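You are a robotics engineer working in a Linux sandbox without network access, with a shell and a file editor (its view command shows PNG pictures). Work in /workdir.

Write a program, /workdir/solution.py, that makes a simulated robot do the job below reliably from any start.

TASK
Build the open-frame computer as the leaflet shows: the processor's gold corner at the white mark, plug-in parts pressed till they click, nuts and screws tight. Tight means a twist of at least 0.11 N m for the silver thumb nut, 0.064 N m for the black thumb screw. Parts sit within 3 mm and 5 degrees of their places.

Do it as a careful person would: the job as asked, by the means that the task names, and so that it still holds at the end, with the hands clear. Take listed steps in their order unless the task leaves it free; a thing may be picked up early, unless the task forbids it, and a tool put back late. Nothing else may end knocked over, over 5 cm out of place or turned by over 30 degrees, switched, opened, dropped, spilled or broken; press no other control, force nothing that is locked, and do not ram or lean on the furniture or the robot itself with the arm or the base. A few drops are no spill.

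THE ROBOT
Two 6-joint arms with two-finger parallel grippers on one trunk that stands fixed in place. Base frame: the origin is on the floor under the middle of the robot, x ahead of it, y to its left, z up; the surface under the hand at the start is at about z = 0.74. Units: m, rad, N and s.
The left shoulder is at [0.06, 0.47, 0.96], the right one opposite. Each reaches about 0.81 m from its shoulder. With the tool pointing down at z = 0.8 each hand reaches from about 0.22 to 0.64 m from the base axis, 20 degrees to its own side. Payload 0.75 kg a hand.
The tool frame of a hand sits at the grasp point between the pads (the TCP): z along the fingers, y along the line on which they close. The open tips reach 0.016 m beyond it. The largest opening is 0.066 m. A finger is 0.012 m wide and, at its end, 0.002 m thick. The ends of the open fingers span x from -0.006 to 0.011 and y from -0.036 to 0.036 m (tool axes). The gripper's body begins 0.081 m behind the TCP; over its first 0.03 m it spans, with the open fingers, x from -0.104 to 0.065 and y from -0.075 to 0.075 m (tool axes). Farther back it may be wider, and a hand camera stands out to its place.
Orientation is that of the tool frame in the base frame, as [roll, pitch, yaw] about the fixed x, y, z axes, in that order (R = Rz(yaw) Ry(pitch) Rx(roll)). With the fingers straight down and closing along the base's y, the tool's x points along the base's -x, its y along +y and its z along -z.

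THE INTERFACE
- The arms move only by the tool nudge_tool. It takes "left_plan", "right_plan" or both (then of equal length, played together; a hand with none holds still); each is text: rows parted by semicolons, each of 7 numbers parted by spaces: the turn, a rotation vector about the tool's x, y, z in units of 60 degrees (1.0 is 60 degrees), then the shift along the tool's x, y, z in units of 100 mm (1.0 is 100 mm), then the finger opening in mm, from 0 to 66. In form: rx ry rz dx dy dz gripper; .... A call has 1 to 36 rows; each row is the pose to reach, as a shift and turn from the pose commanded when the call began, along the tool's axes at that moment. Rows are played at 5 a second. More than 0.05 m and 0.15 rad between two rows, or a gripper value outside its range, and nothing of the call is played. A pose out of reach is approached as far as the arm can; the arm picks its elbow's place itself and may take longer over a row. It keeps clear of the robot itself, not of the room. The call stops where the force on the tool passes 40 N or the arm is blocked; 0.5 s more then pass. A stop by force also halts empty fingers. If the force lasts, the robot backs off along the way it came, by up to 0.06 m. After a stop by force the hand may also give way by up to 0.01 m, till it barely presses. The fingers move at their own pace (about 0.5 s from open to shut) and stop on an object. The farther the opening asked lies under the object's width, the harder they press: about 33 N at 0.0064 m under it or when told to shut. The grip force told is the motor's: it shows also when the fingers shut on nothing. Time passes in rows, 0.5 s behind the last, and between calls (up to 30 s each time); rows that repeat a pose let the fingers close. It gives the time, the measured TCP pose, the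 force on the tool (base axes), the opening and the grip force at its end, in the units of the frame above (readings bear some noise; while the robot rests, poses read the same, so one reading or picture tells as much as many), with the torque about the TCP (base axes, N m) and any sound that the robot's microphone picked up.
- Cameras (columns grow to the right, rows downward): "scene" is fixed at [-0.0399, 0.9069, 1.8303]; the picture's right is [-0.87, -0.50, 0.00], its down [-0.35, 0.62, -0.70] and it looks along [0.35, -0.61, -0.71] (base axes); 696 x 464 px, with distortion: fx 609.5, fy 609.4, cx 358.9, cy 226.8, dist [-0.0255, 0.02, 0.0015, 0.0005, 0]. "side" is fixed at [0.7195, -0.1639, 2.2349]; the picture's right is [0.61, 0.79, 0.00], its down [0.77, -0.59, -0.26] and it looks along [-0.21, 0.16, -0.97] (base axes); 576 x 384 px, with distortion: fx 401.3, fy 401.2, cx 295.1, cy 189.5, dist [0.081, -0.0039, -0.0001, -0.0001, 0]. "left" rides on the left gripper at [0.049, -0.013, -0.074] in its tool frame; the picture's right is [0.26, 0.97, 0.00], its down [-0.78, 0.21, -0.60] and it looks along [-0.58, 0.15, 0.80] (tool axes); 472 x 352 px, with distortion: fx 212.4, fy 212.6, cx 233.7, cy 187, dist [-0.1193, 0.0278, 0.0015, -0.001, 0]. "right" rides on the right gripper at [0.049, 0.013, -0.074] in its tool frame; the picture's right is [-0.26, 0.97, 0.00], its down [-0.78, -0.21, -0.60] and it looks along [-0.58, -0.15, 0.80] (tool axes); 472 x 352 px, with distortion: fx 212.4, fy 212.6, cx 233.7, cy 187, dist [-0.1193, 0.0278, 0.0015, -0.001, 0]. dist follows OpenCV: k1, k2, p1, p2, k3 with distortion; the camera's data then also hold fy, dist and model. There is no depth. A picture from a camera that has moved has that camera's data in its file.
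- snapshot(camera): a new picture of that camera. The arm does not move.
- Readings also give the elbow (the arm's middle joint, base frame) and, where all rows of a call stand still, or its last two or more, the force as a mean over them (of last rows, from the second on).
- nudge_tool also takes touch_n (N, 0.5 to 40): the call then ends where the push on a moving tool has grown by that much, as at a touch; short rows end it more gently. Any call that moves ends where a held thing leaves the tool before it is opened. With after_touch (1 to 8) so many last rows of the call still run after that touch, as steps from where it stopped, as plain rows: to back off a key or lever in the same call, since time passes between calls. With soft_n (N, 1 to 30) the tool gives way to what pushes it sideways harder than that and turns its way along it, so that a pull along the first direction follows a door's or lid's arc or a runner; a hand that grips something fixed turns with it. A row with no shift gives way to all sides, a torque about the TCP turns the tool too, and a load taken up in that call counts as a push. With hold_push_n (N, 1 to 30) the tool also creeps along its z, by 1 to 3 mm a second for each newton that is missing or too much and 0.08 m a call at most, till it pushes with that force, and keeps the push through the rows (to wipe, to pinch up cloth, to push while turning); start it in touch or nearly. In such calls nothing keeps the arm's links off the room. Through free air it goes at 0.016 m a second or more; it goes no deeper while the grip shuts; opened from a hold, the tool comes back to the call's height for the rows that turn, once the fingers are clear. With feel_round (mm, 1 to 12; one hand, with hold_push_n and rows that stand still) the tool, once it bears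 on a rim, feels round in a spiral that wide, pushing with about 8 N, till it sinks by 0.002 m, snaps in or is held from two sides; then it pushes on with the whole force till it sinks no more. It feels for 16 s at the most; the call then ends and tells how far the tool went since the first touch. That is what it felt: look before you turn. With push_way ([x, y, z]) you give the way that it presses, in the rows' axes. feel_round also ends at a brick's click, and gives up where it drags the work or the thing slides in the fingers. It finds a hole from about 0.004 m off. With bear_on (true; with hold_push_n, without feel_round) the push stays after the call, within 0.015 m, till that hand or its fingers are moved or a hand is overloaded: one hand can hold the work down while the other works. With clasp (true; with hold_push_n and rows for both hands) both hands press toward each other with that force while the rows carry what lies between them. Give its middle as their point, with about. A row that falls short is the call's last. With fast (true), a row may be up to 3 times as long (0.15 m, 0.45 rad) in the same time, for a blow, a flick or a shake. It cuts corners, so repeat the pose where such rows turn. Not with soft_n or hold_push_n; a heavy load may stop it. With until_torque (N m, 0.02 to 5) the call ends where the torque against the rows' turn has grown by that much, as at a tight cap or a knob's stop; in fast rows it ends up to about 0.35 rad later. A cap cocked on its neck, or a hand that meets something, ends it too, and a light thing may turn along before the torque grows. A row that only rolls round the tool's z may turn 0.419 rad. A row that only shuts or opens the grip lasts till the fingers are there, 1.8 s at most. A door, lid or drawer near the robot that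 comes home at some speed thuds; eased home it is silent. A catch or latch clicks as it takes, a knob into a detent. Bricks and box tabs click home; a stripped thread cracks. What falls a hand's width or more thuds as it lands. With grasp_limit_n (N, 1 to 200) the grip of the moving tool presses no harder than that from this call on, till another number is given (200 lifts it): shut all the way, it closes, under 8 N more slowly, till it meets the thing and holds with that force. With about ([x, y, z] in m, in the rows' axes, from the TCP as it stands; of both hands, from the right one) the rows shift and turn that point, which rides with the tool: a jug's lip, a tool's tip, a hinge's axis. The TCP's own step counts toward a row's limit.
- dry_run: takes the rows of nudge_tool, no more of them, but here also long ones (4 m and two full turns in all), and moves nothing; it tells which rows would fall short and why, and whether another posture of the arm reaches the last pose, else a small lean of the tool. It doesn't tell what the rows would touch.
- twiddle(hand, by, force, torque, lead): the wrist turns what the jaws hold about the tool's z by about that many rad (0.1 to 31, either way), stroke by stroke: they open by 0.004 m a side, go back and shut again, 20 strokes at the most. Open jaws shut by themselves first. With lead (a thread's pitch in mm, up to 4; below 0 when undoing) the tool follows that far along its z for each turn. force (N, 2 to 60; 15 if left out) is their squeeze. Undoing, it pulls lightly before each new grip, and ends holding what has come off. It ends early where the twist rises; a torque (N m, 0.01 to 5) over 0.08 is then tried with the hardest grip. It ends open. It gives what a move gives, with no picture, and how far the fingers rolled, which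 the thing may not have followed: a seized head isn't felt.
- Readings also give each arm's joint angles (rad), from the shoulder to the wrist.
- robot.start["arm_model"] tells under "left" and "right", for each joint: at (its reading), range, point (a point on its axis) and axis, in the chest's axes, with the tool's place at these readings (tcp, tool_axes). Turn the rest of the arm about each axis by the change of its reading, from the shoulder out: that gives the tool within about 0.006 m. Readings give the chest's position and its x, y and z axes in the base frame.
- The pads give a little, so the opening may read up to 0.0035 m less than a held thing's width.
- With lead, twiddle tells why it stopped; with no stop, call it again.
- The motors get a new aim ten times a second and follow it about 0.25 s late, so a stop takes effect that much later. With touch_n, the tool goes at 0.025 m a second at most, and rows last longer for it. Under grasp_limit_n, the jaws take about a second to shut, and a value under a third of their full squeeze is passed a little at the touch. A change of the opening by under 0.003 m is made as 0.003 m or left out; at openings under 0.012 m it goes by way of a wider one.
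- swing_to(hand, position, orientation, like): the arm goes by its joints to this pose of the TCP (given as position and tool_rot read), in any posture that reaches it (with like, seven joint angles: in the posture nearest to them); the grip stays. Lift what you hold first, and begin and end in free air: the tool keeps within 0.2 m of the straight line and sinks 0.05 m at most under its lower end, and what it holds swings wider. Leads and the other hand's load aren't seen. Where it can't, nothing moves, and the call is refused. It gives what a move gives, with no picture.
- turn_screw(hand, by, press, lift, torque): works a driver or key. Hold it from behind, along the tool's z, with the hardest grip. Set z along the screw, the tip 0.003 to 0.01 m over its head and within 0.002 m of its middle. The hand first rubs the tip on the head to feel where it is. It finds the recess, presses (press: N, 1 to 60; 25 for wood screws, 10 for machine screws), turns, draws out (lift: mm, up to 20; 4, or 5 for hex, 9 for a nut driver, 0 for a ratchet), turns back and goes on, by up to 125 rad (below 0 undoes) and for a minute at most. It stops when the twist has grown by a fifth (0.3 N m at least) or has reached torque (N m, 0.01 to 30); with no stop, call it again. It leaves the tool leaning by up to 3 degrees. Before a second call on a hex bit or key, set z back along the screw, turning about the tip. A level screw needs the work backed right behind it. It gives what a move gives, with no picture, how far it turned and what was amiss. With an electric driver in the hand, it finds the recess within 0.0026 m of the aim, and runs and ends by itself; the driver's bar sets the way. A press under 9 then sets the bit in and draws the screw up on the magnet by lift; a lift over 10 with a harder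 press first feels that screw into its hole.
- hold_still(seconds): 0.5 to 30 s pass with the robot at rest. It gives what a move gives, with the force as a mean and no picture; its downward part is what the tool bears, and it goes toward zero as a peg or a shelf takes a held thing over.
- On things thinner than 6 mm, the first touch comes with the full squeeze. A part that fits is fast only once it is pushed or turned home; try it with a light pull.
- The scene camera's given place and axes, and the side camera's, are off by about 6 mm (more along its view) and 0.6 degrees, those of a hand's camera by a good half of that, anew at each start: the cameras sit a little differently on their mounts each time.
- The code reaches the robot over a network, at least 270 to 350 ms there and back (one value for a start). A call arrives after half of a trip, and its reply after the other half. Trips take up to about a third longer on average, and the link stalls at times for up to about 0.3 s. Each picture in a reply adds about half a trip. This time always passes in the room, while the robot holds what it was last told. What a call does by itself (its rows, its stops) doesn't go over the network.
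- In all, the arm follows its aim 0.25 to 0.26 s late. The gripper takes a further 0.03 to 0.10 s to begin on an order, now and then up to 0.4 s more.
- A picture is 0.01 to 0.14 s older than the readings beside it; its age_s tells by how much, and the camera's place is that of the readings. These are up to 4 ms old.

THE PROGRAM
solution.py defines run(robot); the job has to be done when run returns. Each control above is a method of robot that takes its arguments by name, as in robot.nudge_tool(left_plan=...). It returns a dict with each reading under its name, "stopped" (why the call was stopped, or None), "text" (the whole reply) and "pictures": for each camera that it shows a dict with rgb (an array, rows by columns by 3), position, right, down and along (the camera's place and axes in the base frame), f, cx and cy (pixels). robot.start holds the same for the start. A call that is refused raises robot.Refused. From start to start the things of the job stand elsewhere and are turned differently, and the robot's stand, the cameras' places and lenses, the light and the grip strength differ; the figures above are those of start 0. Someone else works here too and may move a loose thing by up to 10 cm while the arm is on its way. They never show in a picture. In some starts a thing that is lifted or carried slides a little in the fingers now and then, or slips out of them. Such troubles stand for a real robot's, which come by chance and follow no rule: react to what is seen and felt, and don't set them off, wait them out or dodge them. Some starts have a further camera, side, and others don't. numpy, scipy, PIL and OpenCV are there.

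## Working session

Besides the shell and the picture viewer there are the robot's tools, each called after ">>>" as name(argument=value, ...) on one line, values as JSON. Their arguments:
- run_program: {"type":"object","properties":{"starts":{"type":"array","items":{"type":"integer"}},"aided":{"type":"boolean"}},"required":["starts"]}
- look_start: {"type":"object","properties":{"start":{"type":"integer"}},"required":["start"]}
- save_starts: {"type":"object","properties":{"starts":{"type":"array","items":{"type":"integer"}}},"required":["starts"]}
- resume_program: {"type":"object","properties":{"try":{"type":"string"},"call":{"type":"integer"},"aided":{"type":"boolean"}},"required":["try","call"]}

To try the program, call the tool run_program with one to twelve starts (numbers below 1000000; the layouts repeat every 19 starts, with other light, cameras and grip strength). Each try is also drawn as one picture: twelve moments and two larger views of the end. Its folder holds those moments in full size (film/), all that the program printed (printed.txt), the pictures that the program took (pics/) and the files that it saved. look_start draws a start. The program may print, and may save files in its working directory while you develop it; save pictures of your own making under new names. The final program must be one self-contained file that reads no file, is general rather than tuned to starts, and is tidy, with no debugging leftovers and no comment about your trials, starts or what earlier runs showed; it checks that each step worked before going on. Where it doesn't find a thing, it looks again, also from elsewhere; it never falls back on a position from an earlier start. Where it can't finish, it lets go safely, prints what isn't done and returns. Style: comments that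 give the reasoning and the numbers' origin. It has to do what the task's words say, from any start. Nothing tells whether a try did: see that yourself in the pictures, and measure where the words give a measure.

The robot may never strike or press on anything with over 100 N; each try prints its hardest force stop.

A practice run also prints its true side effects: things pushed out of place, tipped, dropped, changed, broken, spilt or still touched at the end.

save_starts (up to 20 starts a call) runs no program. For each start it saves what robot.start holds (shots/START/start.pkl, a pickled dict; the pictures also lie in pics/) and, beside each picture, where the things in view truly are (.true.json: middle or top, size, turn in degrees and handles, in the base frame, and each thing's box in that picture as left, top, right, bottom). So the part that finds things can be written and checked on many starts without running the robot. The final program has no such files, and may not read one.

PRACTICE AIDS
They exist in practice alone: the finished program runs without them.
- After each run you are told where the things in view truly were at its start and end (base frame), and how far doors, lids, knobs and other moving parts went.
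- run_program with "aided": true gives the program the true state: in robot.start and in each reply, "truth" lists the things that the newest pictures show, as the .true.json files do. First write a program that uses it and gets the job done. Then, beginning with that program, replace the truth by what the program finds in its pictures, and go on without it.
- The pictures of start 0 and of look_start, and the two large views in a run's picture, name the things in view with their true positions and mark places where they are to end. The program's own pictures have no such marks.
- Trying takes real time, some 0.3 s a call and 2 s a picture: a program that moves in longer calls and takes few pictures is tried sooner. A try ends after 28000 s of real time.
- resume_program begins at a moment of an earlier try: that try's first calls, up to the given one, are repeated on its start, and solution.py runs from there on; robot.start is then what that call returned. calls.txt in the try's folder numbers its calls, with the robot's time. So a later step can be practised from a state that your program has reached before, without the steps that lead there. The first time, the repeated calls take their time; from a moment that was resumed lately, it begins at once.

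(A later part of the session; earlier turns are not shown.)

```bash
cd /workdir; for r in 016_start10; do grep -v "seek\|settle\|fits" runs/$r/log.txt | cut -c1-330 ; done
```

```text
26 126 MARK surveyed
26 126 LEG processor left 1.9 0.057 [-0.016 -0.112 -0.994] [0.001 -0.131 -0.991]
29 134 before 0.618
35 146 shut 0.0389 0.037
37 148 lifted 0.0389 0.551 [-0.101 0.02 0.001 -0.002 -0.622 -0.256]
39 153 over [-1.1 -2.9 27.7 0.6 -0.9 -0.4] [-4.2 5.5 -1.1] 38.9
45 166 hover [-0.6 2.9 5.9 0.5 0.4 0] [-1.9 2.7 -2.2] 38.9
46 169 down [-0.505 0.035 0.028 -0.008 0.076 -0.092] [3.9 -5.5 1.9] 38.9
47 169 seen [-0.547 0.275 0.229 0.092 -0.002 -0.028] [3.9 -5.5 1.9] 38.9
48 172 slid [-0.501 0.578 -0.152 0.149 -0.114 0.042] [-4.2 6 1.4] 38.9
49 174 push 5 [-0.327 0.492 -0.361 -0.078 -0.171 -0.081] [4.7 -8.5 8.1] 38.9
50 174 seen [-0.343 0.32 -0.33 -0.034 -0.25 0.006] [4.7 -8.5 8.1] 38.9
51 177 relaxed [0.544 0.213 0.993 -0.02 -0.469 -0.241] [3 -3.6 -0.6] 38.9
54 181 after 0.66 [-0.246 0.563 0.771 0.134 -0.91 -0.009] [3.8 -8 -1.3] 44.9
56 186 inspect [-0.297 0.428 0.727 0.144 -0.387 -0.376] [-0.9 2.3 -2] 65.7
58 192 inspect [-0.089 0.282 0.308 -0.114 -0.323 -0.349] [-5.1 4.4 -0.1] 65.7
59 194 MARK processor
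59 194 LEG socket frame right 1.89 0.064 [-0.063 -0.287 -0.956] [-0.002 0.258 -0.966]
62 204 before 0.436
70 219 shut 0.0531 0.054
72 221 lifted 0.0531 0.676 [-0.7 -0.3 -1.4 1.2 -0.1 0.4]
74 230 over [1.1 -3.1 39.9 0.3 -0.2 -0.5] [-5.7 -6.6 -1] 53.1
80 243 hover [-2 -1.1 15.9 -0.3 0.6 -0] [-1.5 -1.6 -2.1] 53.1
81 246 down [-0.7 -1.6 10.7 -0.4 0.1 -0.1] [-2.5 -5.7 0.9] 53.1
82 246 seen [-0.6 -1.5 11.1 -0.2 -0.1 -0.2] [-2.5 -5.7 0.9] 53.1
83 250 slid [0.27 -0.242 0.457 0.077 -0.073 -0.152] [-2.6 -3.2 3.2] 53.1
84 252 push 6 [0.592 -0.341 0.349 0.083 -0.19 0.105] [1.3 2.3 10] 53.1
85 252 seen [0.26 -0.187 0.461 0.326 -0.036 0.181] [1.3 2.3 10] 53.1
86 255 relaxed [-0.053 -0.043 0.479 0.439 0.077 0.209] [0.7 0.5 -1.8] 53.1
89 259 after 0.45 [0.163 0.167 0.532 0.103 0.055 0.229] [-3.5 -5.6 -0.9] 62
91 263 inspect [0.202 0.06 0.391 0.235 0.888 0.277] [3.3 8.6 -1.1] 66
93 269 inspect [0.178 -0.015 0.279 0.159 0.831 0.296] [0.4 0.7 -1.3] 66
94 271 MARK socket frame
98 278 small [0.048 0.04 0.033 0.022 0.009 0.001] [0.302 -0.217 0.752] [0.999 -0.022 0.028] [0.309 -0.215 0.753] 0
98 278 Traceback (most recent call last):
  File "solution.py", line 1779, in run
    try: install(B, name, force)
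         ~~~~~~~^^^^^^^^^^^^^^^^
  File "solution.py", line 1715, in install
    leg, = B.legs(th, th.T, goals, B.arms); arm = leg.arm; local = inv(fr.T) @ moved(leg.goal, -Z * 5 * MM * rnd)
    ^^^^
ValueError: not enough values to unpack (expected 1, got 0)

99 282 MARK nut 1
103 290 small [0.295 0.254 0.252 0.217 0.207 0.19] [0.248 -0.276 0.743] [0.16 0.032 0.987] [0.25 -0.281 0.749] 90
103 290 LEG nut 2 right 1.82 0.0374 [-0.081 -0.056 -0.995] [-0.068 0.249 -0.966]
105 295 before 0.135
105 295 Traceback (most recent call last):
  File "solution.py", line 1779, in run
    try: install(B, name, force)
         ~~~~~~~^^^^^^^^^^^^^^^^
  File "solution.py", line 1717, in install
    B.pick(th, leg)
    ~~~~~~^^^^^^^^^
  File "solution.py", line 1599, in pick
    raise Trouble(f'the {thing.kind} is not where it was')
<run_path>.Trouble: the nut is not where it was

106 296 MARK nut 2
106 296 LEG heat shield left 1.57 0.042 [-0.003 0.257 -0.966] [0.001 -0.259 -0.966]
109 305 before 0.436
114 314 shut 0.0211 0.022
116 316 lifted 0.0211 0.455 [0.762 -0.022 -0.323 -0.772 0.991 -0.54]
118 325 over [0.4 -3.7 32.5 -1 0.8 0.1] [0.3 -1.6 0.4] 21.1
123 335 hover [0.8 0.4 6.3 0.3 0.1 0.1] [9.6 -10.9 -3.8] 21.1
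124 338 down [-0.8 0 4.2 -0.1 0.2 0] [-4.6 6.1 1.9] 21.1
125 343 ring [-0.7 0.1 4.2 -0 0.1 -0.1] [-5.2 7.5 2.1] 21.1
126 348 ring [-0.6 -0.2 3.9 -0.1 0.2 0] [4.7 -5.3 2.7] 21.1
127 353 ring [-0.2 -0.6 3.3 0 0.1 -0.1] [-0.2 1.3 4.2] 21.1
128 358 ring [-0.6 0 3.7 -0 0 0] [-0.7 1.7 1.6] 21.1
129 358 seen [-0.7 0.2 3.8 -0.2 0.6 0] [-0.7 1.7 1.6] 21.1
134 368 hover [-0.6 0.4 9.1 0.2 -0 -0.3] [1.5 -2.4 -2.7] 21.1
135 370 down [-1.2 1.4 4.8 0.3 0.1 0.1] [-7.1 10.2 2.4] 21.1
136 375 ring [-0.1 -0.8 4.3 0.1 -0.1 0] [1.4 -0.8 3.1] 21.1
137 380 ring [-0 -0.5 4.3 -0 0.1 0.1] [3.6 -5 2.5] 21.1
138 385 ring [-0.4 1.8 4.9 0.3 0.1 0.1] [-1.5 1.3 2.7] 21.1
139 390 ring [-0.3 -0.9 4.6 0.1 0.2 0] [2.5 -3.5 2.8] 21.1
140 390 seen [-0.2 -0.9 4.4 0.1 0.4 -0.1] [2.5 -3.5 2.8] 21.1
141 393 slid [-0.2 -0.8 2.9 -0.2 0.1 0.1] [3 -2.6 3.3] 21.1
142 396 push 6 [-0.4 -0.4 2.2 -0.3 -0.1 0.4] [-2 2.9 9.2] 21.1
143 398   * nudge_tool None heard: snap
143 398 push 11 [0.064 -0.391 0.529 -0.109 -0.053 0.278] [4.5 -5.5 15.5] 21.5
144 400 push 16 [0.132 -0.358 0.218 -0.053 0.06 0.254] [5.6 -6.9 21.4] 21.5
145 402 push 22 [-0 0.7 -2.3 -0.1 0.1 0.4] [6.9 -7.5 28.5] 21.5
146 404   * nudge_tool stopped in row 4 (left hand): the force on the tool passed its limit at 40 N (the readings are from after the stop); the commanded pose is now the measured one stopped in row 4 (left hand): the force on the tool passed its limit at 40 N (the readings are from after the stop); the commanded pose is now the 
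146 404 push 28 [-0 0.9 -1.8 -0.1 0.1 0.4] [-3.2 6.2 -0.3] 21.5
147 404 seen [-0 0.9 -1.5 -0.1 0.3 0.4] [-3.2 6.2 -0.3] 21.5
150 409 after 0.33 [0.3 -0.5 1.6 -0.7 -0.3 0.1] [-2.1 2.6 -1.6] 30.4
152 413 inspect [0.6 -0.3 0.9 0 -1.8 0] [-0.1 2.2 -3.1] 66
154 418 inspect [0.2 -0.4 1.3 0.2 -1.2 0.1] [-5.3 2.6 -1.2] 66
155 421 MARK heat shield
155 421 LEG memory 1 left 0.537 0.027 [-0.128 -0.013 -0.992] [0.131 0 -0.991]
157 424 before 0.415
167 442 shut 0.0059 0.007
169 444 lifted 0.0059 0.327 [-1.3 0.9 0.8 -0.7 -0.8 0.3]
171 453 over [-0.1 -0.4 29.3 1.7 2.6 -0.1] [-0.1 -0.4 -1] 5.9
174 459 hover [0.5 -0.9 11.9 -0.2 -0.1 -0.1] [0.9 0 -2.9] 5.9
175 462 down [-1.8 0.6 3.8 0.3 0.1 -0.1] [-1.7 2.3 -2.9] 5.9
176 462 seen [-2 0.6 3.2 0.3 0.6 -0.1] [-1.7 2.3 -2.9] 5.9
177 465 slid [-1.5 0 1.3 0 -0.1 -0.2] [-0.3 1.5 4.7] 5.9
178 468 push 6 [-1.5 -0.1 1.2 0 0 0.1] [-1.2 1.6 8] 5.9
179 470 push 11 [-1.5 -0.1 0.5 0.2 0.1 -0.2] [3.8 -5.4 14.2] 5.9
180 472 push 16 [-1 0.2 -1.8 0 -0.2 -0.1] [0.4 0.9 19.7] 5.9
181 474   * nudge_tool None heard: snap
181 474 push 22 [-0.6 -0.4 -7 -0 -0 -0.3] [10.7 -14.3 23.1] 5.9
182 477 push 28 [-0.9 -0.5 -8.2 -0.2 -0.2 -0.5] [10 -12.4 30.3] 5.9
183 477 seen [-0.9 0 -8.3 -0.1 0.4 -0.2] [10 -12.4 30.3] 5.9
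184 480 relaxed [-0.7 -0.2 -7.8 -0.3 0.2 -0.3] [-3.7 5.8 -6.1] 5.9
187 483 after 0.60 [1.1 0.1 -10.1 0.4 2.5 -0.2] [0.3 -0.9 -1.9] 14.9
189 489 inspect [1.1 0.1 -10.2 0.4 2.5 -0.2] [3.5 -2.2 -2.3] 66
191 493 inspect [1.2 0.1 -10.2 0.7 2.2 -0.1] [5.2 -7.4 -0.5] 66
192 495 MARK memory 1
```

```bash
cd /workdir; wc -l src/*.py dev/*.py; grep -v "seek\|settle\|fits" runs/016_start29/log.txt | cut -c1-170 | head -150
```

```text
   294 src/a_geom.py
    16 src/b_mat.py
   179 src/c_parts.py
   356 src/d_vision.py
    61 src/e_filter.py
   142 src/f_arm.py
    80 src/g_bench.py
   207 src/h_moves.py
   176 src/i_find.py
   136 src/j_hand.py
    46 dev/arm0.py
    10 dev/build.py
    10 dev/crop.py
    38 dev/e1.py
    30 dev/e2.py
    13 dev/e3.py
    23 dev/e4.py
    27 dev/e5.py
    96 dev/fitm.py
    16 dev/ident.py
    49 dev/kin.py
    20 dev/logs.py
    17 dev/mock.py
    20 dev/refit.py
    29 dev/replay.py
    23 dev/sagfit.py
    14 dev/sheet.py
    39 dev/show.py
    13 dev/t2.py
    22 dev/tie.py
    39 dev/util.py
    51 dev/wrap.py
    18 dev/x1.py
    85 dev/x2.py
    14 dev/x3.py
    33 dev/x4.py
  2442 total
20 90 MARK surveyed
26 102 TIP 0 [0.005 0.002 -1] [-3.6 0.8 0.4] [1 -2.1 0.8]
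33 114 TIP 25 [0.425 -0.001 -0.905] [-0.4 0.7 2.3] [3.3 -2.8 10]
40 127   * nudge_tool stopped in row 5 (left hand): the force on the tool passed its limit at 40 N (the readings are from after the stop); the commanded pose is now the m
41 127 TIP 45 [0.703 0.005 -0.712] [1.8 -3.4 19.1] [-1.6 0.6 2.8]
42 129 LEG memory 2 left 0.447 0.027 [-0.135 0.034 -0.99] [-0.13 -0 -0.992]
44 132 before 0.481
55 154 shut 0.0061 0.007
57 156 lifted 0.0061 0.433 [-1.5 0.8 1.4 1 -2.8 1.2]
59 159 over [-1.9 -1.1 34.3 -1.9 -0.1 -0.7] [0.8 -0.8 0.6] 6.1
64 169 hover [-0.6 1.1 10.2 0.4 0.2 0.1] [3.5 -4.4 -3.1] 6.1
65 173 down [-3.9 -0.9 2.9 0.2 0.2 -0.4] [0.6 -4.9 0.1] 6.1
66 173 seen [-3.8 -0.5 2.9 0.3 0.2 -0.6] [0.6 -4.9 0.1] 6.1
67 176 slid [-4.4 -0.7 -1.9 0.4 0.2 -0.6] [0.6 -0.2 0.7] 6.1
68 179 push 6 [-5 -0.5 -3.3 0.6 0.4 -0.7] [-2.7 1.9 6.5] 6.1
69 181 push 11 [-5 -0.6 -4.2 0.6 0.4 -0.5] [2.8 -3.5 12.6] 6.1
70 183 push 16 [-5.3 -0.6 -4.7 0.4 0.5 -0.5] [2.8 -5.7 21.3] 6.1
71 185 push 22 [-5 -0.3 -7.2 0.2 0.1 -0.4] [3.9 -5.4 27.5] 6.1
72 188 push 28 [-6.3 -0.1 -14.2 0.7 0.2 -0.7] [-1 -1.4 29.9] 6.5
73 188 seen [-6.3 0.7 -13.5 -0 0.2 -0.1] [-1 -1.4 29.9] 6.5
74 191 relaxed [-6.3 0.6 -13 0.1 0.2 -0.1] [-1.9 2.4 -1] 6.1
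77 195 after 0.66 [-8.5 -0.4 -11.8 0.6 0.9 0.5] [2 -2.7 -0.3] 15.2
79 201 inspect [-9.5 0.1 -12.8 0.9 2.8 0.9] [-4.9 2.2 -1] 66.1
81 209 inspect [-9.6 0.4 -13 1.3 2.7 0.9] [-0.3 -0.8 -0.8] 66.1
82 211 MARK memory 2
82 211 LEG sound card right 1.25 0.0352 [0.009 0.376 -0.927] [-0.001 0.384 -0.923]
85 218 before 0.496
94 234 shut 0.0152 0.0152
96 236 lifted 0.0152 0.378 [-0.2 0.4 -1.8 -0.3 -0.4 -0.4]
98 243 over [-3.8 5.3 33.4 0.7 0.4 0.1] [-9.7 -7.1 -3.3] 15.2
104 253 hover [0.5 0.5 15 -0 -0 0.1] [-3.2 -2.6 -1.7] 15.2
105 257 down [0.6 -1.4 4 -0.2 -0 0.2] [1.2 1.6 1.3] 15.2
106 257 seen [0.3 -1.3 4.1 -0 0.3 0.2] [1.2 1.6 1.3] 15.2
107 260 slid [0.7 -0.1 2.1 0.1 -0.1 0.2] [-6 -5.7 5] 15.2
108 262   * nudge_tool None heard: snap
108 262 push 6 [0.5 -0.7 1.1 -0.1 0 0.4] [1.9 0.2 11.7] 15.2
109 265 push 11 [0.5 -0.7 1 -0 0.1 0.3] [6.1 2.7 19.7] 15.2
110 267 push 16 [0.434 -0.572 0.954 0.14 0.222 0.207] [-7.5 -6.2 24.9] 15.2
111 269   * nudge_tool stopped in row 6 (right hand): the force on the tool passed its limit at 40 N (the readings are from after the stop); the commanded pose is now the
111 269 push 22 [0.208 -0.547 0.129 0.08 0.166 0.239] [-10.3 -8.1 -1.1] 15.2
112 269 seen [0.01 -0.646 0.064 0.258 0.038 0.2] [-10.3 -8.1 -1.1] 15.2
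115 274 after 0.54 [0.261 -0.099 -0.442 0.347 -0.441 0.385] [-5.3 -3.5 -2.2] 23.2
117 278 inspect [0.342 -0.433 -0.322 -0.085 -0.411 0.435] [5.4 5.4 0.5] 66.1
119 285 inspect [0.354 -0.476 -0.365 -0.166 -0.418 0.414] [10.6 3.8 -1.5] 66.1
120 287 MARK sound card
120 287 LEG graphics card right 0.938 0.0566 [-0.003 0.382 -0.924] [-0.001 0.383 -0.924]
123 298 before 0.587
130 311 shut 0.0369 0.0366
132 314 lifted 0.0369 0.471 [0.7 -1.2 1.7 0.5 0.1 -0.1]
134 320 over [-2.6 1.7 33.9 0.2 0 0.3] [-9.1 -8 -5.9] 36.9
138 327 hover [-0.1 1.2 11.8 0.1 0.2 -0] [-8.3 -8 -5.5] 36.9
139 331 down [1.9 -1.6 3.5 -0.3 -0.1 0.1] [1.9 0.9 -0.7] 36.9
140 331 seen [1.8 -1 3.6 -0.3 -0.1 0] [1.9 0.9 -0.7] 36.9
141 334 slid [2.9 0.8 -0.2 0.1 -0.3 -0] [8.8 7.3 4.1] 36.9
142 336   * nudge_tool None heard: snap
142 336 push 6 [1.4 0.5 -0.9 0.1 -0.5 0.2] [3.2 2.4 5.3] 36.5
143 339 push 11 [1.4 0.6 -1 0.2 -0.4 0.2] [-4.8 -3.5 12.6] 36.5
144 341 push 16 [1.5 0.5 -1.1 0.2 -0.4 0.2] [-2.6 -1.4 22.2] 36.5
145 343   * nudge_tool stopped in row 6 (right hand): the force on the tool passed its limit at 40 N (the readings are from after the stop); the commanded pose is now the
145 343 push 22 [1.4 0.7 -1.2 0.2 -0.5 0.2] [-4.6 -3.4 -1] 36.5
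146 343 seen [1.1 0.9 -0.8 0 -0.6 0.2] [-4.6 -3.4 -1] 36.5
149 347 after 0.49 [-0.157 0.05 0.329 -0.597 0.083 0.315] [-3.1 -3 -1.7] 44.5
151 355 inspect [1 -1.4 0.5 -0.3 -0.6 0.4] [-1.6 -5.1 -2] 65.7
153 359 inspect [0.6 -1.4 0.6 -0.3 -0.4 0.4] [9.3 6.8 2] 65.7
154 361 MARK graphics card
158 371 small [0.261 0.208 0.202 0.133 0.128 0.115] [0.299 -0.34 0.738] [-0.013 -0.339 0.941] [0.297 -0.33 0.759] 0
158 371 LEG screw 1 right 1.07 0.034 [-0.024 -0.458 -0.889] [-0 0.131 -0.991]
160 379 before 0.0776
160 379 Traceback (most recent call last):
  File "solution.py", line 1779, in run
    try: install(B, name, force)
         ~~~~~~~^^^^^^^^^^^^^^^^
  File "solution.py", line 1717, in install
    B.pick(th, leg)
    ~~~~~~^^^^^^^^^
  File "solution.py", line 1599, in pick
    raise Trouble(f'the {thing.kind} is not where it was')
<run_path>.Trouble: the screw is not where it was

161 381 MARK screw 1
165 388 small [0.33 0.301 0.287 0.272 0.264 0.126] [0.284 -0.367 0.748] [0.999 0.002 0.049] [0.269 -0.364 0.753] 91
165 388 Traceback (most recent call last):
  File "solution.py", line 1779, in run
    try: install(B, name, force)
         ~~~~~~~^^^^^^^^^^^^^^^^
  File "solution.py", line 1715, in install
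    leg, = B.legs(th, th.T, goals, B.arms); arm = leg.arm; local = inv(fr.T) @ moved(leg.goal, -Z * 5 * MM * rnd)
    ^^^^
ValueError: not enough values to unpack (expected 1, got 0)

166 392 MARK screw 2
166 392 LEG disk left 0.456 0.027 [0.126 0.007 -0.992] [0.131 0.001 -0.991]
168 396 before 0.353
175 409 shut 0.0061 0.007
177 411 lifted 0.0061 0.367 [0.3 -0.8 -1.7 0.6 0.1 -0.1]
179 414 over [-0.6 -2.3 47.2 0.1 -0 -0.2] [-3.2 2.4 -0.7] 6.1
184 424 hover [-1.5 0 24.4 0.1 0.2 0.1] [8.1 -6.8 -2] 6.1
185 427 down [-2.6 0.1 18.3 0.1 0.2 -0.1] [-2.4 2.9 0.7] 6.1
186 427 seen [-2.2 0.6 18.4 0.2 0.1 -0.2] [-2.4 2.9 0.7] 6.1
187 432 slid [-1 -0.8 1.2 -0.1 -0.1 -0.3] [-1.8 0.3 4.7] 6.1
188 434 push 6 [-0.5 -1.7 0.8 -0.1 -0.1 -0.1] [6.5 -4.3 10.4] 6.1
189 437   * nudge_tool None heard: snap
189 437 push 11 [-0.06 -0.186 -0.166 0.003 -0.096 -0.014] [0.8 -0.5 16.8] 6.1
190 439 push 16 [-0.219 -0.177 -0.475 -0.005 0.079 -0.006] [-0.1 -0.3 26.9] 6.1
191 441 push 22 [-0.9 -0.2 -4.1 0.1 0 -0.2] [9.8 -7.9 32.7] 6.1
192 444 push 28 [-5.2 0.3 -14.4 0.4 0.7 -0.1] [12 -11.4 31.4] 6.1
193 444 seen [-4.7 -0.1 -14.4 0.9 0.8 0.1] [12 -11.4 31.4] 6.1
194 447 relaxed [-4.9 -0.5 -14.3 0.6 0.7 0.3] [0.9 -1.2 -0.9] 6.1
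197 451 after 0.46 [-3.7 -2.4 -12 -2.6 4 0.9] [5.3 -3.9 -1.1] 14.8
199 458 inspect [-3.3 -2.5 -8.6 -2.1 2.7 1] [-3.6 1 -2.5] 66.1
201 462 inspect [-2.6 -2.4 -8.7 -2.1 2.2 1] [2.6 -2.6 0.7] 66.1
202 464 MARK disk
```

```bash
cd /workdir; cat dev/x2.py
```

```text
SEATS = {'processor': (at(0, 0, 21.4), 2.6), 'socket frame': (at(0, 0, 23.8), 13), 'heat shield': (at(53, 0, 21.3), 3.4), 'memory 1': (at(5, 92.2, 19), 6), 'memory 2': (at(5, 118.2, 19), 6),
         'sound card': (at(153, -39.8, 18.6), 7.2), 'disk': (at(115, 166.1, 9), 20.4), 'nut 1': (at(0, -44, 29.8), 7), 'nut 2': (at(0, 44, 29.8), 7), 'cooler': (at(0, 0, 26.2), 3.6),
         'fan': (at(-35, 0, 31), 32), 'graphics card': (at(90, -8, 18.6), 7.2), 'screw 1': (at(98, -116.6, 114.6), 8.4), 'screw 2': (at(160.5, -116.6, 114.6), 8.4)}
def by_truth(B, th):
    cs = {tuple(np.round(t['centre'], 2)): t for t in (t for k, v in B.tap.truth.items() if th.kind in k and 'thumb' in k for _, t in v)} or \
         {tuple(t['centre']): t for f in glob.glob(f'/workdir/shots/{START % 19}/pics/*.true.json') for t in json.load(open(f))['things'] if 'thumb ' + th.kind in t['name']}
    ts = sorted((t for t in cs.values() if abs(t['centre'][1] - B.things['frame'].T[1, 3]) > .15 and t['centre'][2] < .78), key=lambda t: t['tilt']); t = ts[0 if th.name[-1] == '1' else -1]
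    c = np.array(t['centre']); vs = []
    for k in range(2): vs.append(B.look(c, 0.125, earlier=vs))
    g = B.guesses(th, B.evidence(vs), [c[:2]]); B.note('small', [x.merit for x in g], g[0].T[:3, 3], g[0].T[2, :3], c, t['tilt']); B.adopt(th, g[0], 0)
def install(B, name, force):
    th = B.things[name]; fr = B.things['cooler' if name == 'fan' else 'frame']; seat, entry = SEATS[name]; rnd = th.part.round
    if rnd: by_truth(B, th)
    if name == 'fan': seat = moved(seat, Z * 9 * MM); entry -= 9
    goals = fr.T @ seat @ (pose(rz(np.arange(0, 360, 30))) if rnd else th.part.likes)
    if rnd: goals = moved(goals, Z * 5 * MM)
    leg, = B.legs(th, th.T, goals, B.arms); arm = leg.arm; local = inv(fr.T) @ moved(leg.goal, -Z * 5 * MM * rnd)
    B.note('LEG', name, arm.side, leg.cost, leg.opening, (th.T @ leg.grip)[:3, 2], (leg.goal @ leg.grip)[:3, 2])
    B.pick(th, leg)
    want = lambda h: B.hand_for(arm, moved(fr.T @ local, Z * h * MM))
    def rel(tag):
        d = change(fr.T @ local, th.T) / np.repeat([MM, DEG], 3); B.note(tag, d, arm.reply[arm.side + '_contact_force'], arm.width * 1e3); return d
    also = [th] + [fr] * (name == 'fan')
    B.go(arm, arm.joints_for(want(entry + 25))); B.glance(arm, *also); rel('over')
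    for attempt in range(1 if rnd else 2):
        B.settle(arm, lambda: want(entry + 7), also, 1.0 * MM, 3.5 * MM, 4); rel('hover')
        B.push(arm, want(entry), -Z * np.array([[0], [0], [0], [1], [2], [3]]), th.T[:3, 3], 1.5); d = rel('down'); fix = np.zeros(3)
        for k in range(4):
            if d[2] < entry - 1.6: break
            fix -= 0.5 * d[:3] * MM * [1, 1, 0]
            n = np.arange(16); ring = np.c_[np.cos(n * .55 + k), np.sin(n * .55 + k), 0 * n] * (1.2 + .6 * k) * MM * np.minimum(1, np.minimum(n + 1, 15 - n) / 2)[:, None]
            B.push(arm, moved(want(entry), fix + ring), -Z * 3 + 0 * ring, th.T[:3, 3], 1.5); d = rel('ring')
        B.glance(arm, *also); d = rel('seen')
        if d[2] < entry - 1.2: break
    if rnd:
        if arm.hand[2, 2] > -0.99:
            B.fingers_to(arm, leg.width + 8 * MM); B.detach(arm); B.slide(arm, backed(arm.hand, B.BACK)); B.glance(arm, th); rel('let go')
            hands = moved(pose(rz(np.arange(0, 360, 15)) @ rx(180), apply(th.T, th.part.shape.centre * [0, 0, 0])), Z * (th.part.shape.high.max(0)[2] + 7 * MM))
            cost, arm, k = min(((effort(a.joints_for(h)) + effort(a.joints_for(backed(h, .04))), a, k) for a in B.arms for k, h in enumerate(hands)), key=lambda o: o[0])
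            grip = lambda: pose(hands[k][:3, :3], apply(th.T, Z * (th.part.shape.high.max(0)[2] - 9 * MM)) + Z * 16 * MM)
            B.clear_for(arm, th.T[:3, 3]); B.go(arm, arm.joints_for(backed(grip(), .04)), leg.width + 14 * MM); B.glance(arm, th)
            B.settle(arm, lambda: backed(grip(), .015), [th], 2 * MM, 4 * MM, 2); B.settle(arm, grip, [th], 1 * MM, 1.5 * MM)
        for k in range(4):
            r = B.robot.twiddle(hand=arm.side, by=[3, 6, 12, 12][k], force=15, torque=0.14 if 'nut' in name else 0.078, lead=1.0); arm.take(r); arm.command = arm.fk(arm.q - arm.sag(arm.q)); arm.opening = arm.width
            if arm.held: B.detach(arm); B.put_on(th, fr, moved(local, Z * d[2] * MM), spread(np.array([1, 1, 3]), 3))
            B.belief.loosen(th.estimate, spread(np.array([.3, .3, 3]), 1)); B.glance(arm, th); rel('twiddled'); B.note('tool', change(fr.T @ local, arm.hand)[:3] * 1e3, arm.q)
            if 'twist' in r['text'] or 'tight' in r['text']: break
    else:
        hs = np.r_[np.arange(d[2], 0, -2.), 0]; B.push(arm, np.array([want(h) for h in hs]), -Z * 3 + 0 * hs[:, None], th.T[:3, 3], 1.5); rel('slid'); last = 3
        for f in force:
            B.push(arm, want(0), np.linspace(last, f, 4)[1:, None] * -Z, th.T[:3, 3]); rel('push %d' % f); last = f
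            if 'click' in arm.reply['text'] or arm.reply['stopped']: break
        B.glance(arm, *also); rel('seen')
        if not arm.reply['stopped']: B.push(arm, arm.hand, np.linspace(last, 0, 4)[1:, None] * -Z, th.T[:3, 3]); rel('relaxed')
        B.fingers_to(arm, min(leg.width + 8 * MM, arm.OPEN)); B.detach(arm)
    B.slide(arm, backed(arm.hand, B.BACK)); B.belief.loosen(th.estimate, spread(np.array([.5, .5, 4 if name == 'fan' else 1]), 1)); v = B.glance(arm, *also); rel('after %.2f' % v.fits[0].quality)
    if name == 'fan':
        top = lambda h: moved(th.T @ leg.grip, Z * (8 + h) * MM)
        B.fingers_to(arm, 0.004); B.settle(arm, lambda: top(8), also, 1.5 * MM, 3 * MM); B.slide(arm, top(0), 4 * MM, wobble=1.2); last = 0; h0 = top(0)
        for f in (5, 12, 20):
            B.push(arm, h0, np.linspace(last, f, 4)[1:, None] * -Z, arm.hand[:3, 3]); last = f; B.note('press', f, change(top(0), arm.hand)[:3] * 1e3, arm.reply[arm.side + '_contact_force'])
            if 'click' in arm.reply['text']: break
        B.push(arm, arm.hand, np.linspace(last, 0, 4)[1:, None] * -Z, arm.hand[:3, 3]); B.slide(arm, backed(arm.hand, B.BACK), opening=arm.OPEN); B.glance(arm, *also); rel('pressed')
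    vs = []
    for k in range(2): vs.append(B.look(apply(th.T, th.part.shape.centre), 0.125 + 1.1 * th.part.shape.radius, (55, 45, 65), earlier=[v] + vs, arms=[arm])); B.track(th, vs[-1]); rel('inspect')
def tips(B):
    arm = B.arms[0]; fr = B.things['frame']; p = apply(fr.T, np.array([-.09, .2, 0]))
    for tilt in (0, -25, -45, 25, 45):
        h = lambda z: pose(rz(-30) @ ry(180 + tilt), p + Z * z) @ at(0, 0, -16)
        if arm.leeway(arm.joints_for(h(0))) < 0: continue
        B.go(arm, arm.joints_for(h(.025)), 0.02); B.glance(arm); B.settle(arm, lambda: h(.014), [], 2 * MM, 4 * MM, 2)
        B.push(arm, h(.003), -Z * np.array([[0], [0], [1], [2], [3], [4], [4]]), p, 1.5); B.glance(arm)
        B.note('TIP', tilt, arm.hand[2, :3], (apply(arm.hand, Z * .016) - p) * 1e3, arm.reply['left_contact_force']); B.slide(arm, h(.03))
P4 = [6, 11, 16, 22, 28]
ORDER = [('processor', [5]), ('socket frame', [6]), ('nut 1', [6]), ('nut 2', [6]), ('heat shield', P4), ('memory 1', P4), ('memory 2', P4), ('cooler', P4), ('fan', [4]), ('sound card', P4), ('graphics card', P4), ('screw 1', [6]), ('screw 2', [6]), ('disk', P4)]
def run(robot):
    B = make(Handler, robot)
    if not B.label: B.survey(); B.mark('surveyed')
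    if START == 29: tips(B)
    for name, force in {10: ORDER[:6], 29: ORDER[6:7] + ORDER[9:], 48: ORDER[:2] + ORDER[4:5] + ORDER[7:9] + ORDER[-1:]}[START]:
        try: install(B, name, force)
        except Exception:
            B.note(traceback.format_exc()[-600:])
            if any(a.held for a in B.arms): break
        B.mark(name)
```

```bash
cd /workdir; grep -v "seek\|settle\|fits" runs/016_start48/log.txt | cut -c1-150 | head -120; ls runs/016_start48
```

```text
20 86 MARK surveyed
20 86 LEG processor left 1.99 0.057 [0.002 -0.12 -0.993] [0.001 -0.129 -0.992]
23 93 before 0.631
30 108 shut 0.0389 0.037
32 110 lifted 0.0329 0.444 [-0.6 0.2 1 0.1 -0.6 -0.4]
34 115 over [-2.8 -3.1 27.7 0.3 -0.9 -0.5] [-2.7 4.2 -0.1] 32.9
39 125 hover [0.3 0.9 8.5 0.1 0.1 -0.1] [-1.8 1.9 -1.4] 32.9
40 128 down [-0.678 -0.094 -0.186 -0.048 0.069 -0.063] [2.1 -3.1 -0.1] 32.9
41 128 seen [-0.59 0.145 -0.224 0.077 -0.011 0.183] [2.1 -3.1 -0.1] 32.9
42 130 slid [-0.466 0.022 -0.411 -0.203 -0.235 0.018] [-0.3 -0.9 3.6] 32.9
43 132 push 5 [-0.487 0.078 -0.415 -0.09 -0.119 0.013] [-3.8 4.8 5.5] 32.9
44 132 seen [-0.526 0.174 -0.298 -0.054 -0.191 0.13] [-3.8 4.8 5.5] 32.9
45 136 relaxed [-0.356 0.087 -0.005 -0.288 -0.197 0.231] [1.9 -2.8 -0.9] 32.9
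48 139 after 0.70 [-0.096 0.426 0.58 0.596 -0.312 0.618] [1.3 -2.5 -0.9] 44.9
50 144 inspect [-0.063 0.327 0.629 0.566 0.318 0.358] [-0.1 1.6 -2.2] 65.8
52 150 inspect [0.102 0.197 0.273 0.325 0.16 0.353] [6.4 -3.9 -2.7] 65.8
53 152 MARK processor
53 152 LEG socket frame right 1.27 0.064 [-0.009 -0.004 -1] [0 -0 -1]
56 161 before 0.445
64 178 shut 0.053 0.054
66 180 lifted 0.053 0.563 [-1 -0 -1.5 -0.2 -0.5 0.2]
68 185 over [-2.9 0.3 38.6 0.1 0.1 -0.4] [0.6 1.7 -0.8] 53
75 197 hover [1.2 1.4 18.5 0.1 -0 0.1] [7.2 10.8 -2.6] 53
76 201 down [-0.9 -1.2 10.1 -0.2 0.2 0] [-4.6 -7 0.6] 53
77 201 seen [-0.7 -1.2 10.3 -0.2 0.2 0] [-4.6 -7 0.6] 53
78 205 slid [-0.3 -1.1 -0.2 -0.2 0.2 -0.1] [-4.1 -6 2.4] 53
79 207 push 6 [-0 -1.1 -0.3 -0.1 0.2 0] [0 -0.7 7.4] 53
80 207 seen [-0.2 -1.1 -0.2 0.1 0.1 0] [0 -0.7 7.4] 53
81 210 relaxed [0.3 -1.2 -0.3 0.1 0.1 0] [0.3 0.7 -1.5] 53
84 214 after 0.59 [0.5 -1.5 -0 0.4 -0.5 -0.1] [4.4 8.1 -1.4] 61.9
86 219 inspect [0.5 -1.4 -0 0.3 0.5 -0] [4.1 8.5 -0.8] 66
88 225 inspect [0.4 -1.4 0.1 0.3 0.3 0] [-4.3 -3.3 -0.4] 66
89 227 MARK socket frame
89 227 LEG heat shield left 1.54 0.042 [-0.008 0.247 -0.969] [0 -0.259 -0.966]
92 236 before 0.315
98 248 shut 0.0211 0.022
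99 249   * nudge_tool stopped in row 4 (left hand): the held thing left the tool; the commanded pose is now the measured one stopped in row 4 (left ha
100 249 lifted 0.0096 0.343 [-2.1 -1.2 -0.4 0.1 -4.2 -0.4]
102 258 over [4 -7.1 39.4 -1 -1.5 -0.1] [4.9 -7.9 0.2] 9.6
109 272 hover [0.9 1 8 0.2 0 0.1] [0.3 -0.9 -1.3] 9.6
110 275 down [-1.4 4.4 -1.9 0.8 0.6 -0.1] [-1.3 0.5 2.1] 9.6
111 275 seen [-1 4.3 -1.9 0.8 0.5 -0.1] [-1.3 0.5 2.1] 9.6
112 278 slid [-1.1 3.3 -3.8 0.6 0.4 -0.1] [-5.2 5.8 2.1] 9.8
113 280 push 6 [-0.9 3 -4 0.5 0.2 -0.1] [1.6 -3.3 7.3] 9.6
114 282 push 11 [-1 3 -4.1 0.5 0.2 -0.1] [-2.2 2.6 14.4] 9.8
115 284 push 16 [-0.9 2.8 -4.3 0.4 0.2 0] [7.9 -10.9 22.4] 9.8
116 287 push 22 [-0.6 3 -4.6 0.3 0.2 0.1] [1 -2.3 31.5] 9.8
117 288   * nudge_tool stopped in row 4 (left hand): the force on the tool passed its limit at 42 N (the readings are from after the stop); the comman
117 288 push 28 [-0.7 3.2 -4.1 0.2 0.3 0.1] [-1 2.1 2.6] 9.6
118 288 seen [-0.8 3.2 -3.9 0.2 0.3 0.1] [-1 2.1 2.6] 9.6
121 293 after 0.07 [-2.1 2.8 -3.6 0.3 0.5 0] [-1.5 2.2 -1.7] 29.8
123 297 inspect [-2.1 2.8 -3.6 0.3 0.5 0] [3.5 -8 -2.2] 65.8
125 302 inspect [-2.1 2.8 -3.6 0.3 0.5 0] [-1.9 2 -1.8] 65.8
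126 304 MARK heat shield
126 304 LEG cooler left 0.593 0.064 [-0.007 -0.258 -0.966] [-0 -0.259 -0.966]
128 308 before 0.548
137 325 shut 0.0437 0.044
139 327 lifted 0.0437 0.407 [-1.3 1 -1.9 -0.6 -0.3 -0.1]
141 333 over [-1.2 -5.6 33.6 -0.7 -0.3 -0.4] [-0.5 1.2 -4.6] 43.7
147 345 hover [0.8 0.2 7.4 -0 0.1 0.2] [2.9 -3.2 -5.8] 43.7
148 348 down [0.4 -0.1 2.1 -0.2 -0.1 -0.1] [-6.8 8.3 -2.4] 43.7
149 353 ring [0.4 0.4 2.2 -0.1 -0 -0.1] [-4.9 5.5 -2.6] 43.7
150 358 ring [0.3 0.8 2.2 0.1 -0.1 -0.2] [-4.4 5.6 -3.5] 43.7
151 362 ring [0.5 0.7 2.2 -0 -0 0] [-1.8 2.6 -1] 43.7
152 367 ring [0.3 0.5 2.1 0.1 -0.1 0.1] [-3.1 4 -1.1] 43.7
153 367 seen [0.2 0.3 2.1 -0.1 -0 0.1] [-3.1 4 -1.1] 43.7
154 370 slid [0.3 0 1.9 -0.3 -0.2 0] [-6.7 8.8 1.2] 43.7
155 373 push 6 [0.5 -0.3 1.8 -0.2 -0.1 -0.1] [1.8 -3.4 7.8] 43.7
156 375 push 11 [0.5 -0.4 1.7 -0.3 -0.2 -0.2] [2.4 -3.4 15.3] 43.7
157 377   * nudge_tool None heard: snap
157 377 push 16 [0.444 -0.165 0.429 -0.178 -0.126 -0.076] [4.1 -6.5 23.6] 43.7
158 380 push 22 [0.6 0.1 -1.5 -0.2 -0.2 -0] [4.5 -7.6 31.7] 43.7
159 382 push 28 [0 6.8 -14.1 1.2 0 -0] [8.9 -13.1 30.9] 43.7
160 382 seen [-0 7 -13.9 1.2 -0 0] [8.9 -13.1 30.9] 43.7
161 385 relaxed [0.1 7.4 -14 1.2 -0 0.1] [-1.1 0.2 -4.1] 43.7
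164 388 after 0.17 [1.5 3.8 -11.1 3.8 -1.4 -0.3] [3.7 -5.4 0.3] 51.6
166 395 inspect [1.5 3.8 -11.1 3.8 -1.4 -0.3] [0.6 0.9 -2.2] 65.8
168 400 inspect [0.9 3.2 -10.8 3.5 -1.5 -0.3] [-2.6 3.7 -1.3] 65.8
169 402 MARK cooler
169 402 LEG fan left 1.13 0.045 [0.07 -0.119 -0.99] [0.025 -0.07 -0.997]
171 407 before 0.524
179 422 shut 0.024 0.025
181 424 lifted 0.024 0.436 [-2.1 -0.1 -1.3 0 -0.3 -0.1]
183 431 over [-0.7 0.6 45.5 0.5 0.1 -0.9] [-4.2 6.2 -4.1] 24
185 435 hover [0.2 0.3 30.8 0.2 0.1 -0.2] [-2.1 4.6 -3.3] 24
186 439 down [0.5 -1.2 24.4 -0.5 -0.2 0] [-4.4 7.5 -1.1] 24.2
187 444 ring [-0.2 0.3 21.8 -0.1 -0 -0] [1 -1 0.4] 24
188 449 ring [-1.1 1.9 19.7 0.5 0.4 0.1] [1.2 -2.8 1.4] 24
189 449 seen [-1 1.6 19.2 0.5 0.5 0] [1.2 -2.8 1.4] 24
190 454 slid [0.7 1.6 9 -0.1 -0.1 0.1] [2.7 -1.5 13.6] 24.2
191 456 push 4 [0.7 2 8.7 -0.1 -0.1 0.2] [-2.6 7.7 11.8] 24
192 456 seen [0.9 2 9.4 -0.1 0.1 0.4] [-2.6 7.7 11.8] 24
193 460 relaxed [0.8 2.7 10 0.1 0.2 0.4] [3 -3.8 0.8] 24.2
194 461   * nudge_tool None heard: pop
195 463   * nudge_tool None heard: snap
196 463 after 0.58 [-0.4 -0.8 8.4 -1 2 0.7] [5.1 -9.8 1.6] 33.1
208 486 press 5 [0.1 0.6 -1.8] [-4.3 6.3 3.3]
209 489 press 12 [0.1 0.7 -2.1] [4.5 -8.2 20.5]
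210 491 press 20 [-0 0.9 -2.4] [1.4 -3.5 32.1]
213 495 pressed [0 -3.7 6.7 -3 1.9 -0] [3.9 -7.4 1.5] 66
215 501 inspect [-0.1 -3.7 6.3 -3 1.8 -0] [-0.5 -0.3 -2] 66
217 506 inspect [-0.1 -3.7 6.1 -2.9 1.9 -0] [-6.3 4.4 -2] 66
218 508 MARK fan
218 508 LEG disk left 0.454 0.027 [0.133 0.007 -0.991] [0.129 -0.001 -0.992]
220 513 before 0.31
227 526 shut 0.006 0.007
229 528 lifted 0.006 0.375 [0.3 -0.8 -5.4 0.6 0.1 -0]
231 531 over [-2.1 0 46.5 0.1 -0 -0.2] [-2.8 2.4 -1.8] 6
235 538 hover [0.9 0.7 25.2 0 -0.3 0.1] [4.6 -3.9 -0.4] 6
236 542 down [-0.9 0.2 17.3 0.1 0.1 -0.1] [-3 1.8 -0.2] 6
237 542 seen [-0.9 -0 17.2 -0 0 -0.1] [-3 1.8 -0.2] 6
238 546 slid [-0.9 -1.3 1.7 -0.1 0.2 -0.2] [-1.2 0.7 7.7] 6
239 548   * nudge_tool None heard: snap
239 548 push 6 [0.079 -0.876 0.621 -0.045 -0.094 -0.054] [3.5 -2.5 12] 6
240 550 push 11 [0.189 -0.613 0.437 0.068 -0.091 -0.037] [5.5 -4.3 17.7] 6
241 553 push 16 [0.223 -0.765 0.215 -0.099 -0.205 -0.129] [-3.2 3 23.5] 6
242 555 push 22 [-0.7 -0.3 -2.9 0.3 0.1 -0.2] [9.6 -8.5 31.7] 6
243 557 push 28 [-5.2 0.1 -14.2 0.6 0.7 -0.5] [10.2 -9.1 32.1] 6
244 557 seen [-4.9 -0 -14.1 1.3 0.8 -0.3] [10.2 -9.1 32.1] 6
245 560 relaxed [-5.4 0 -14.2 1.4 1.1 -0.1] [2.4 -2.1 1.9] 6
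calls.pkl
calls.txt
film
film.png
log.txt
pics
printed.txt
solution.py
views.pkl
```

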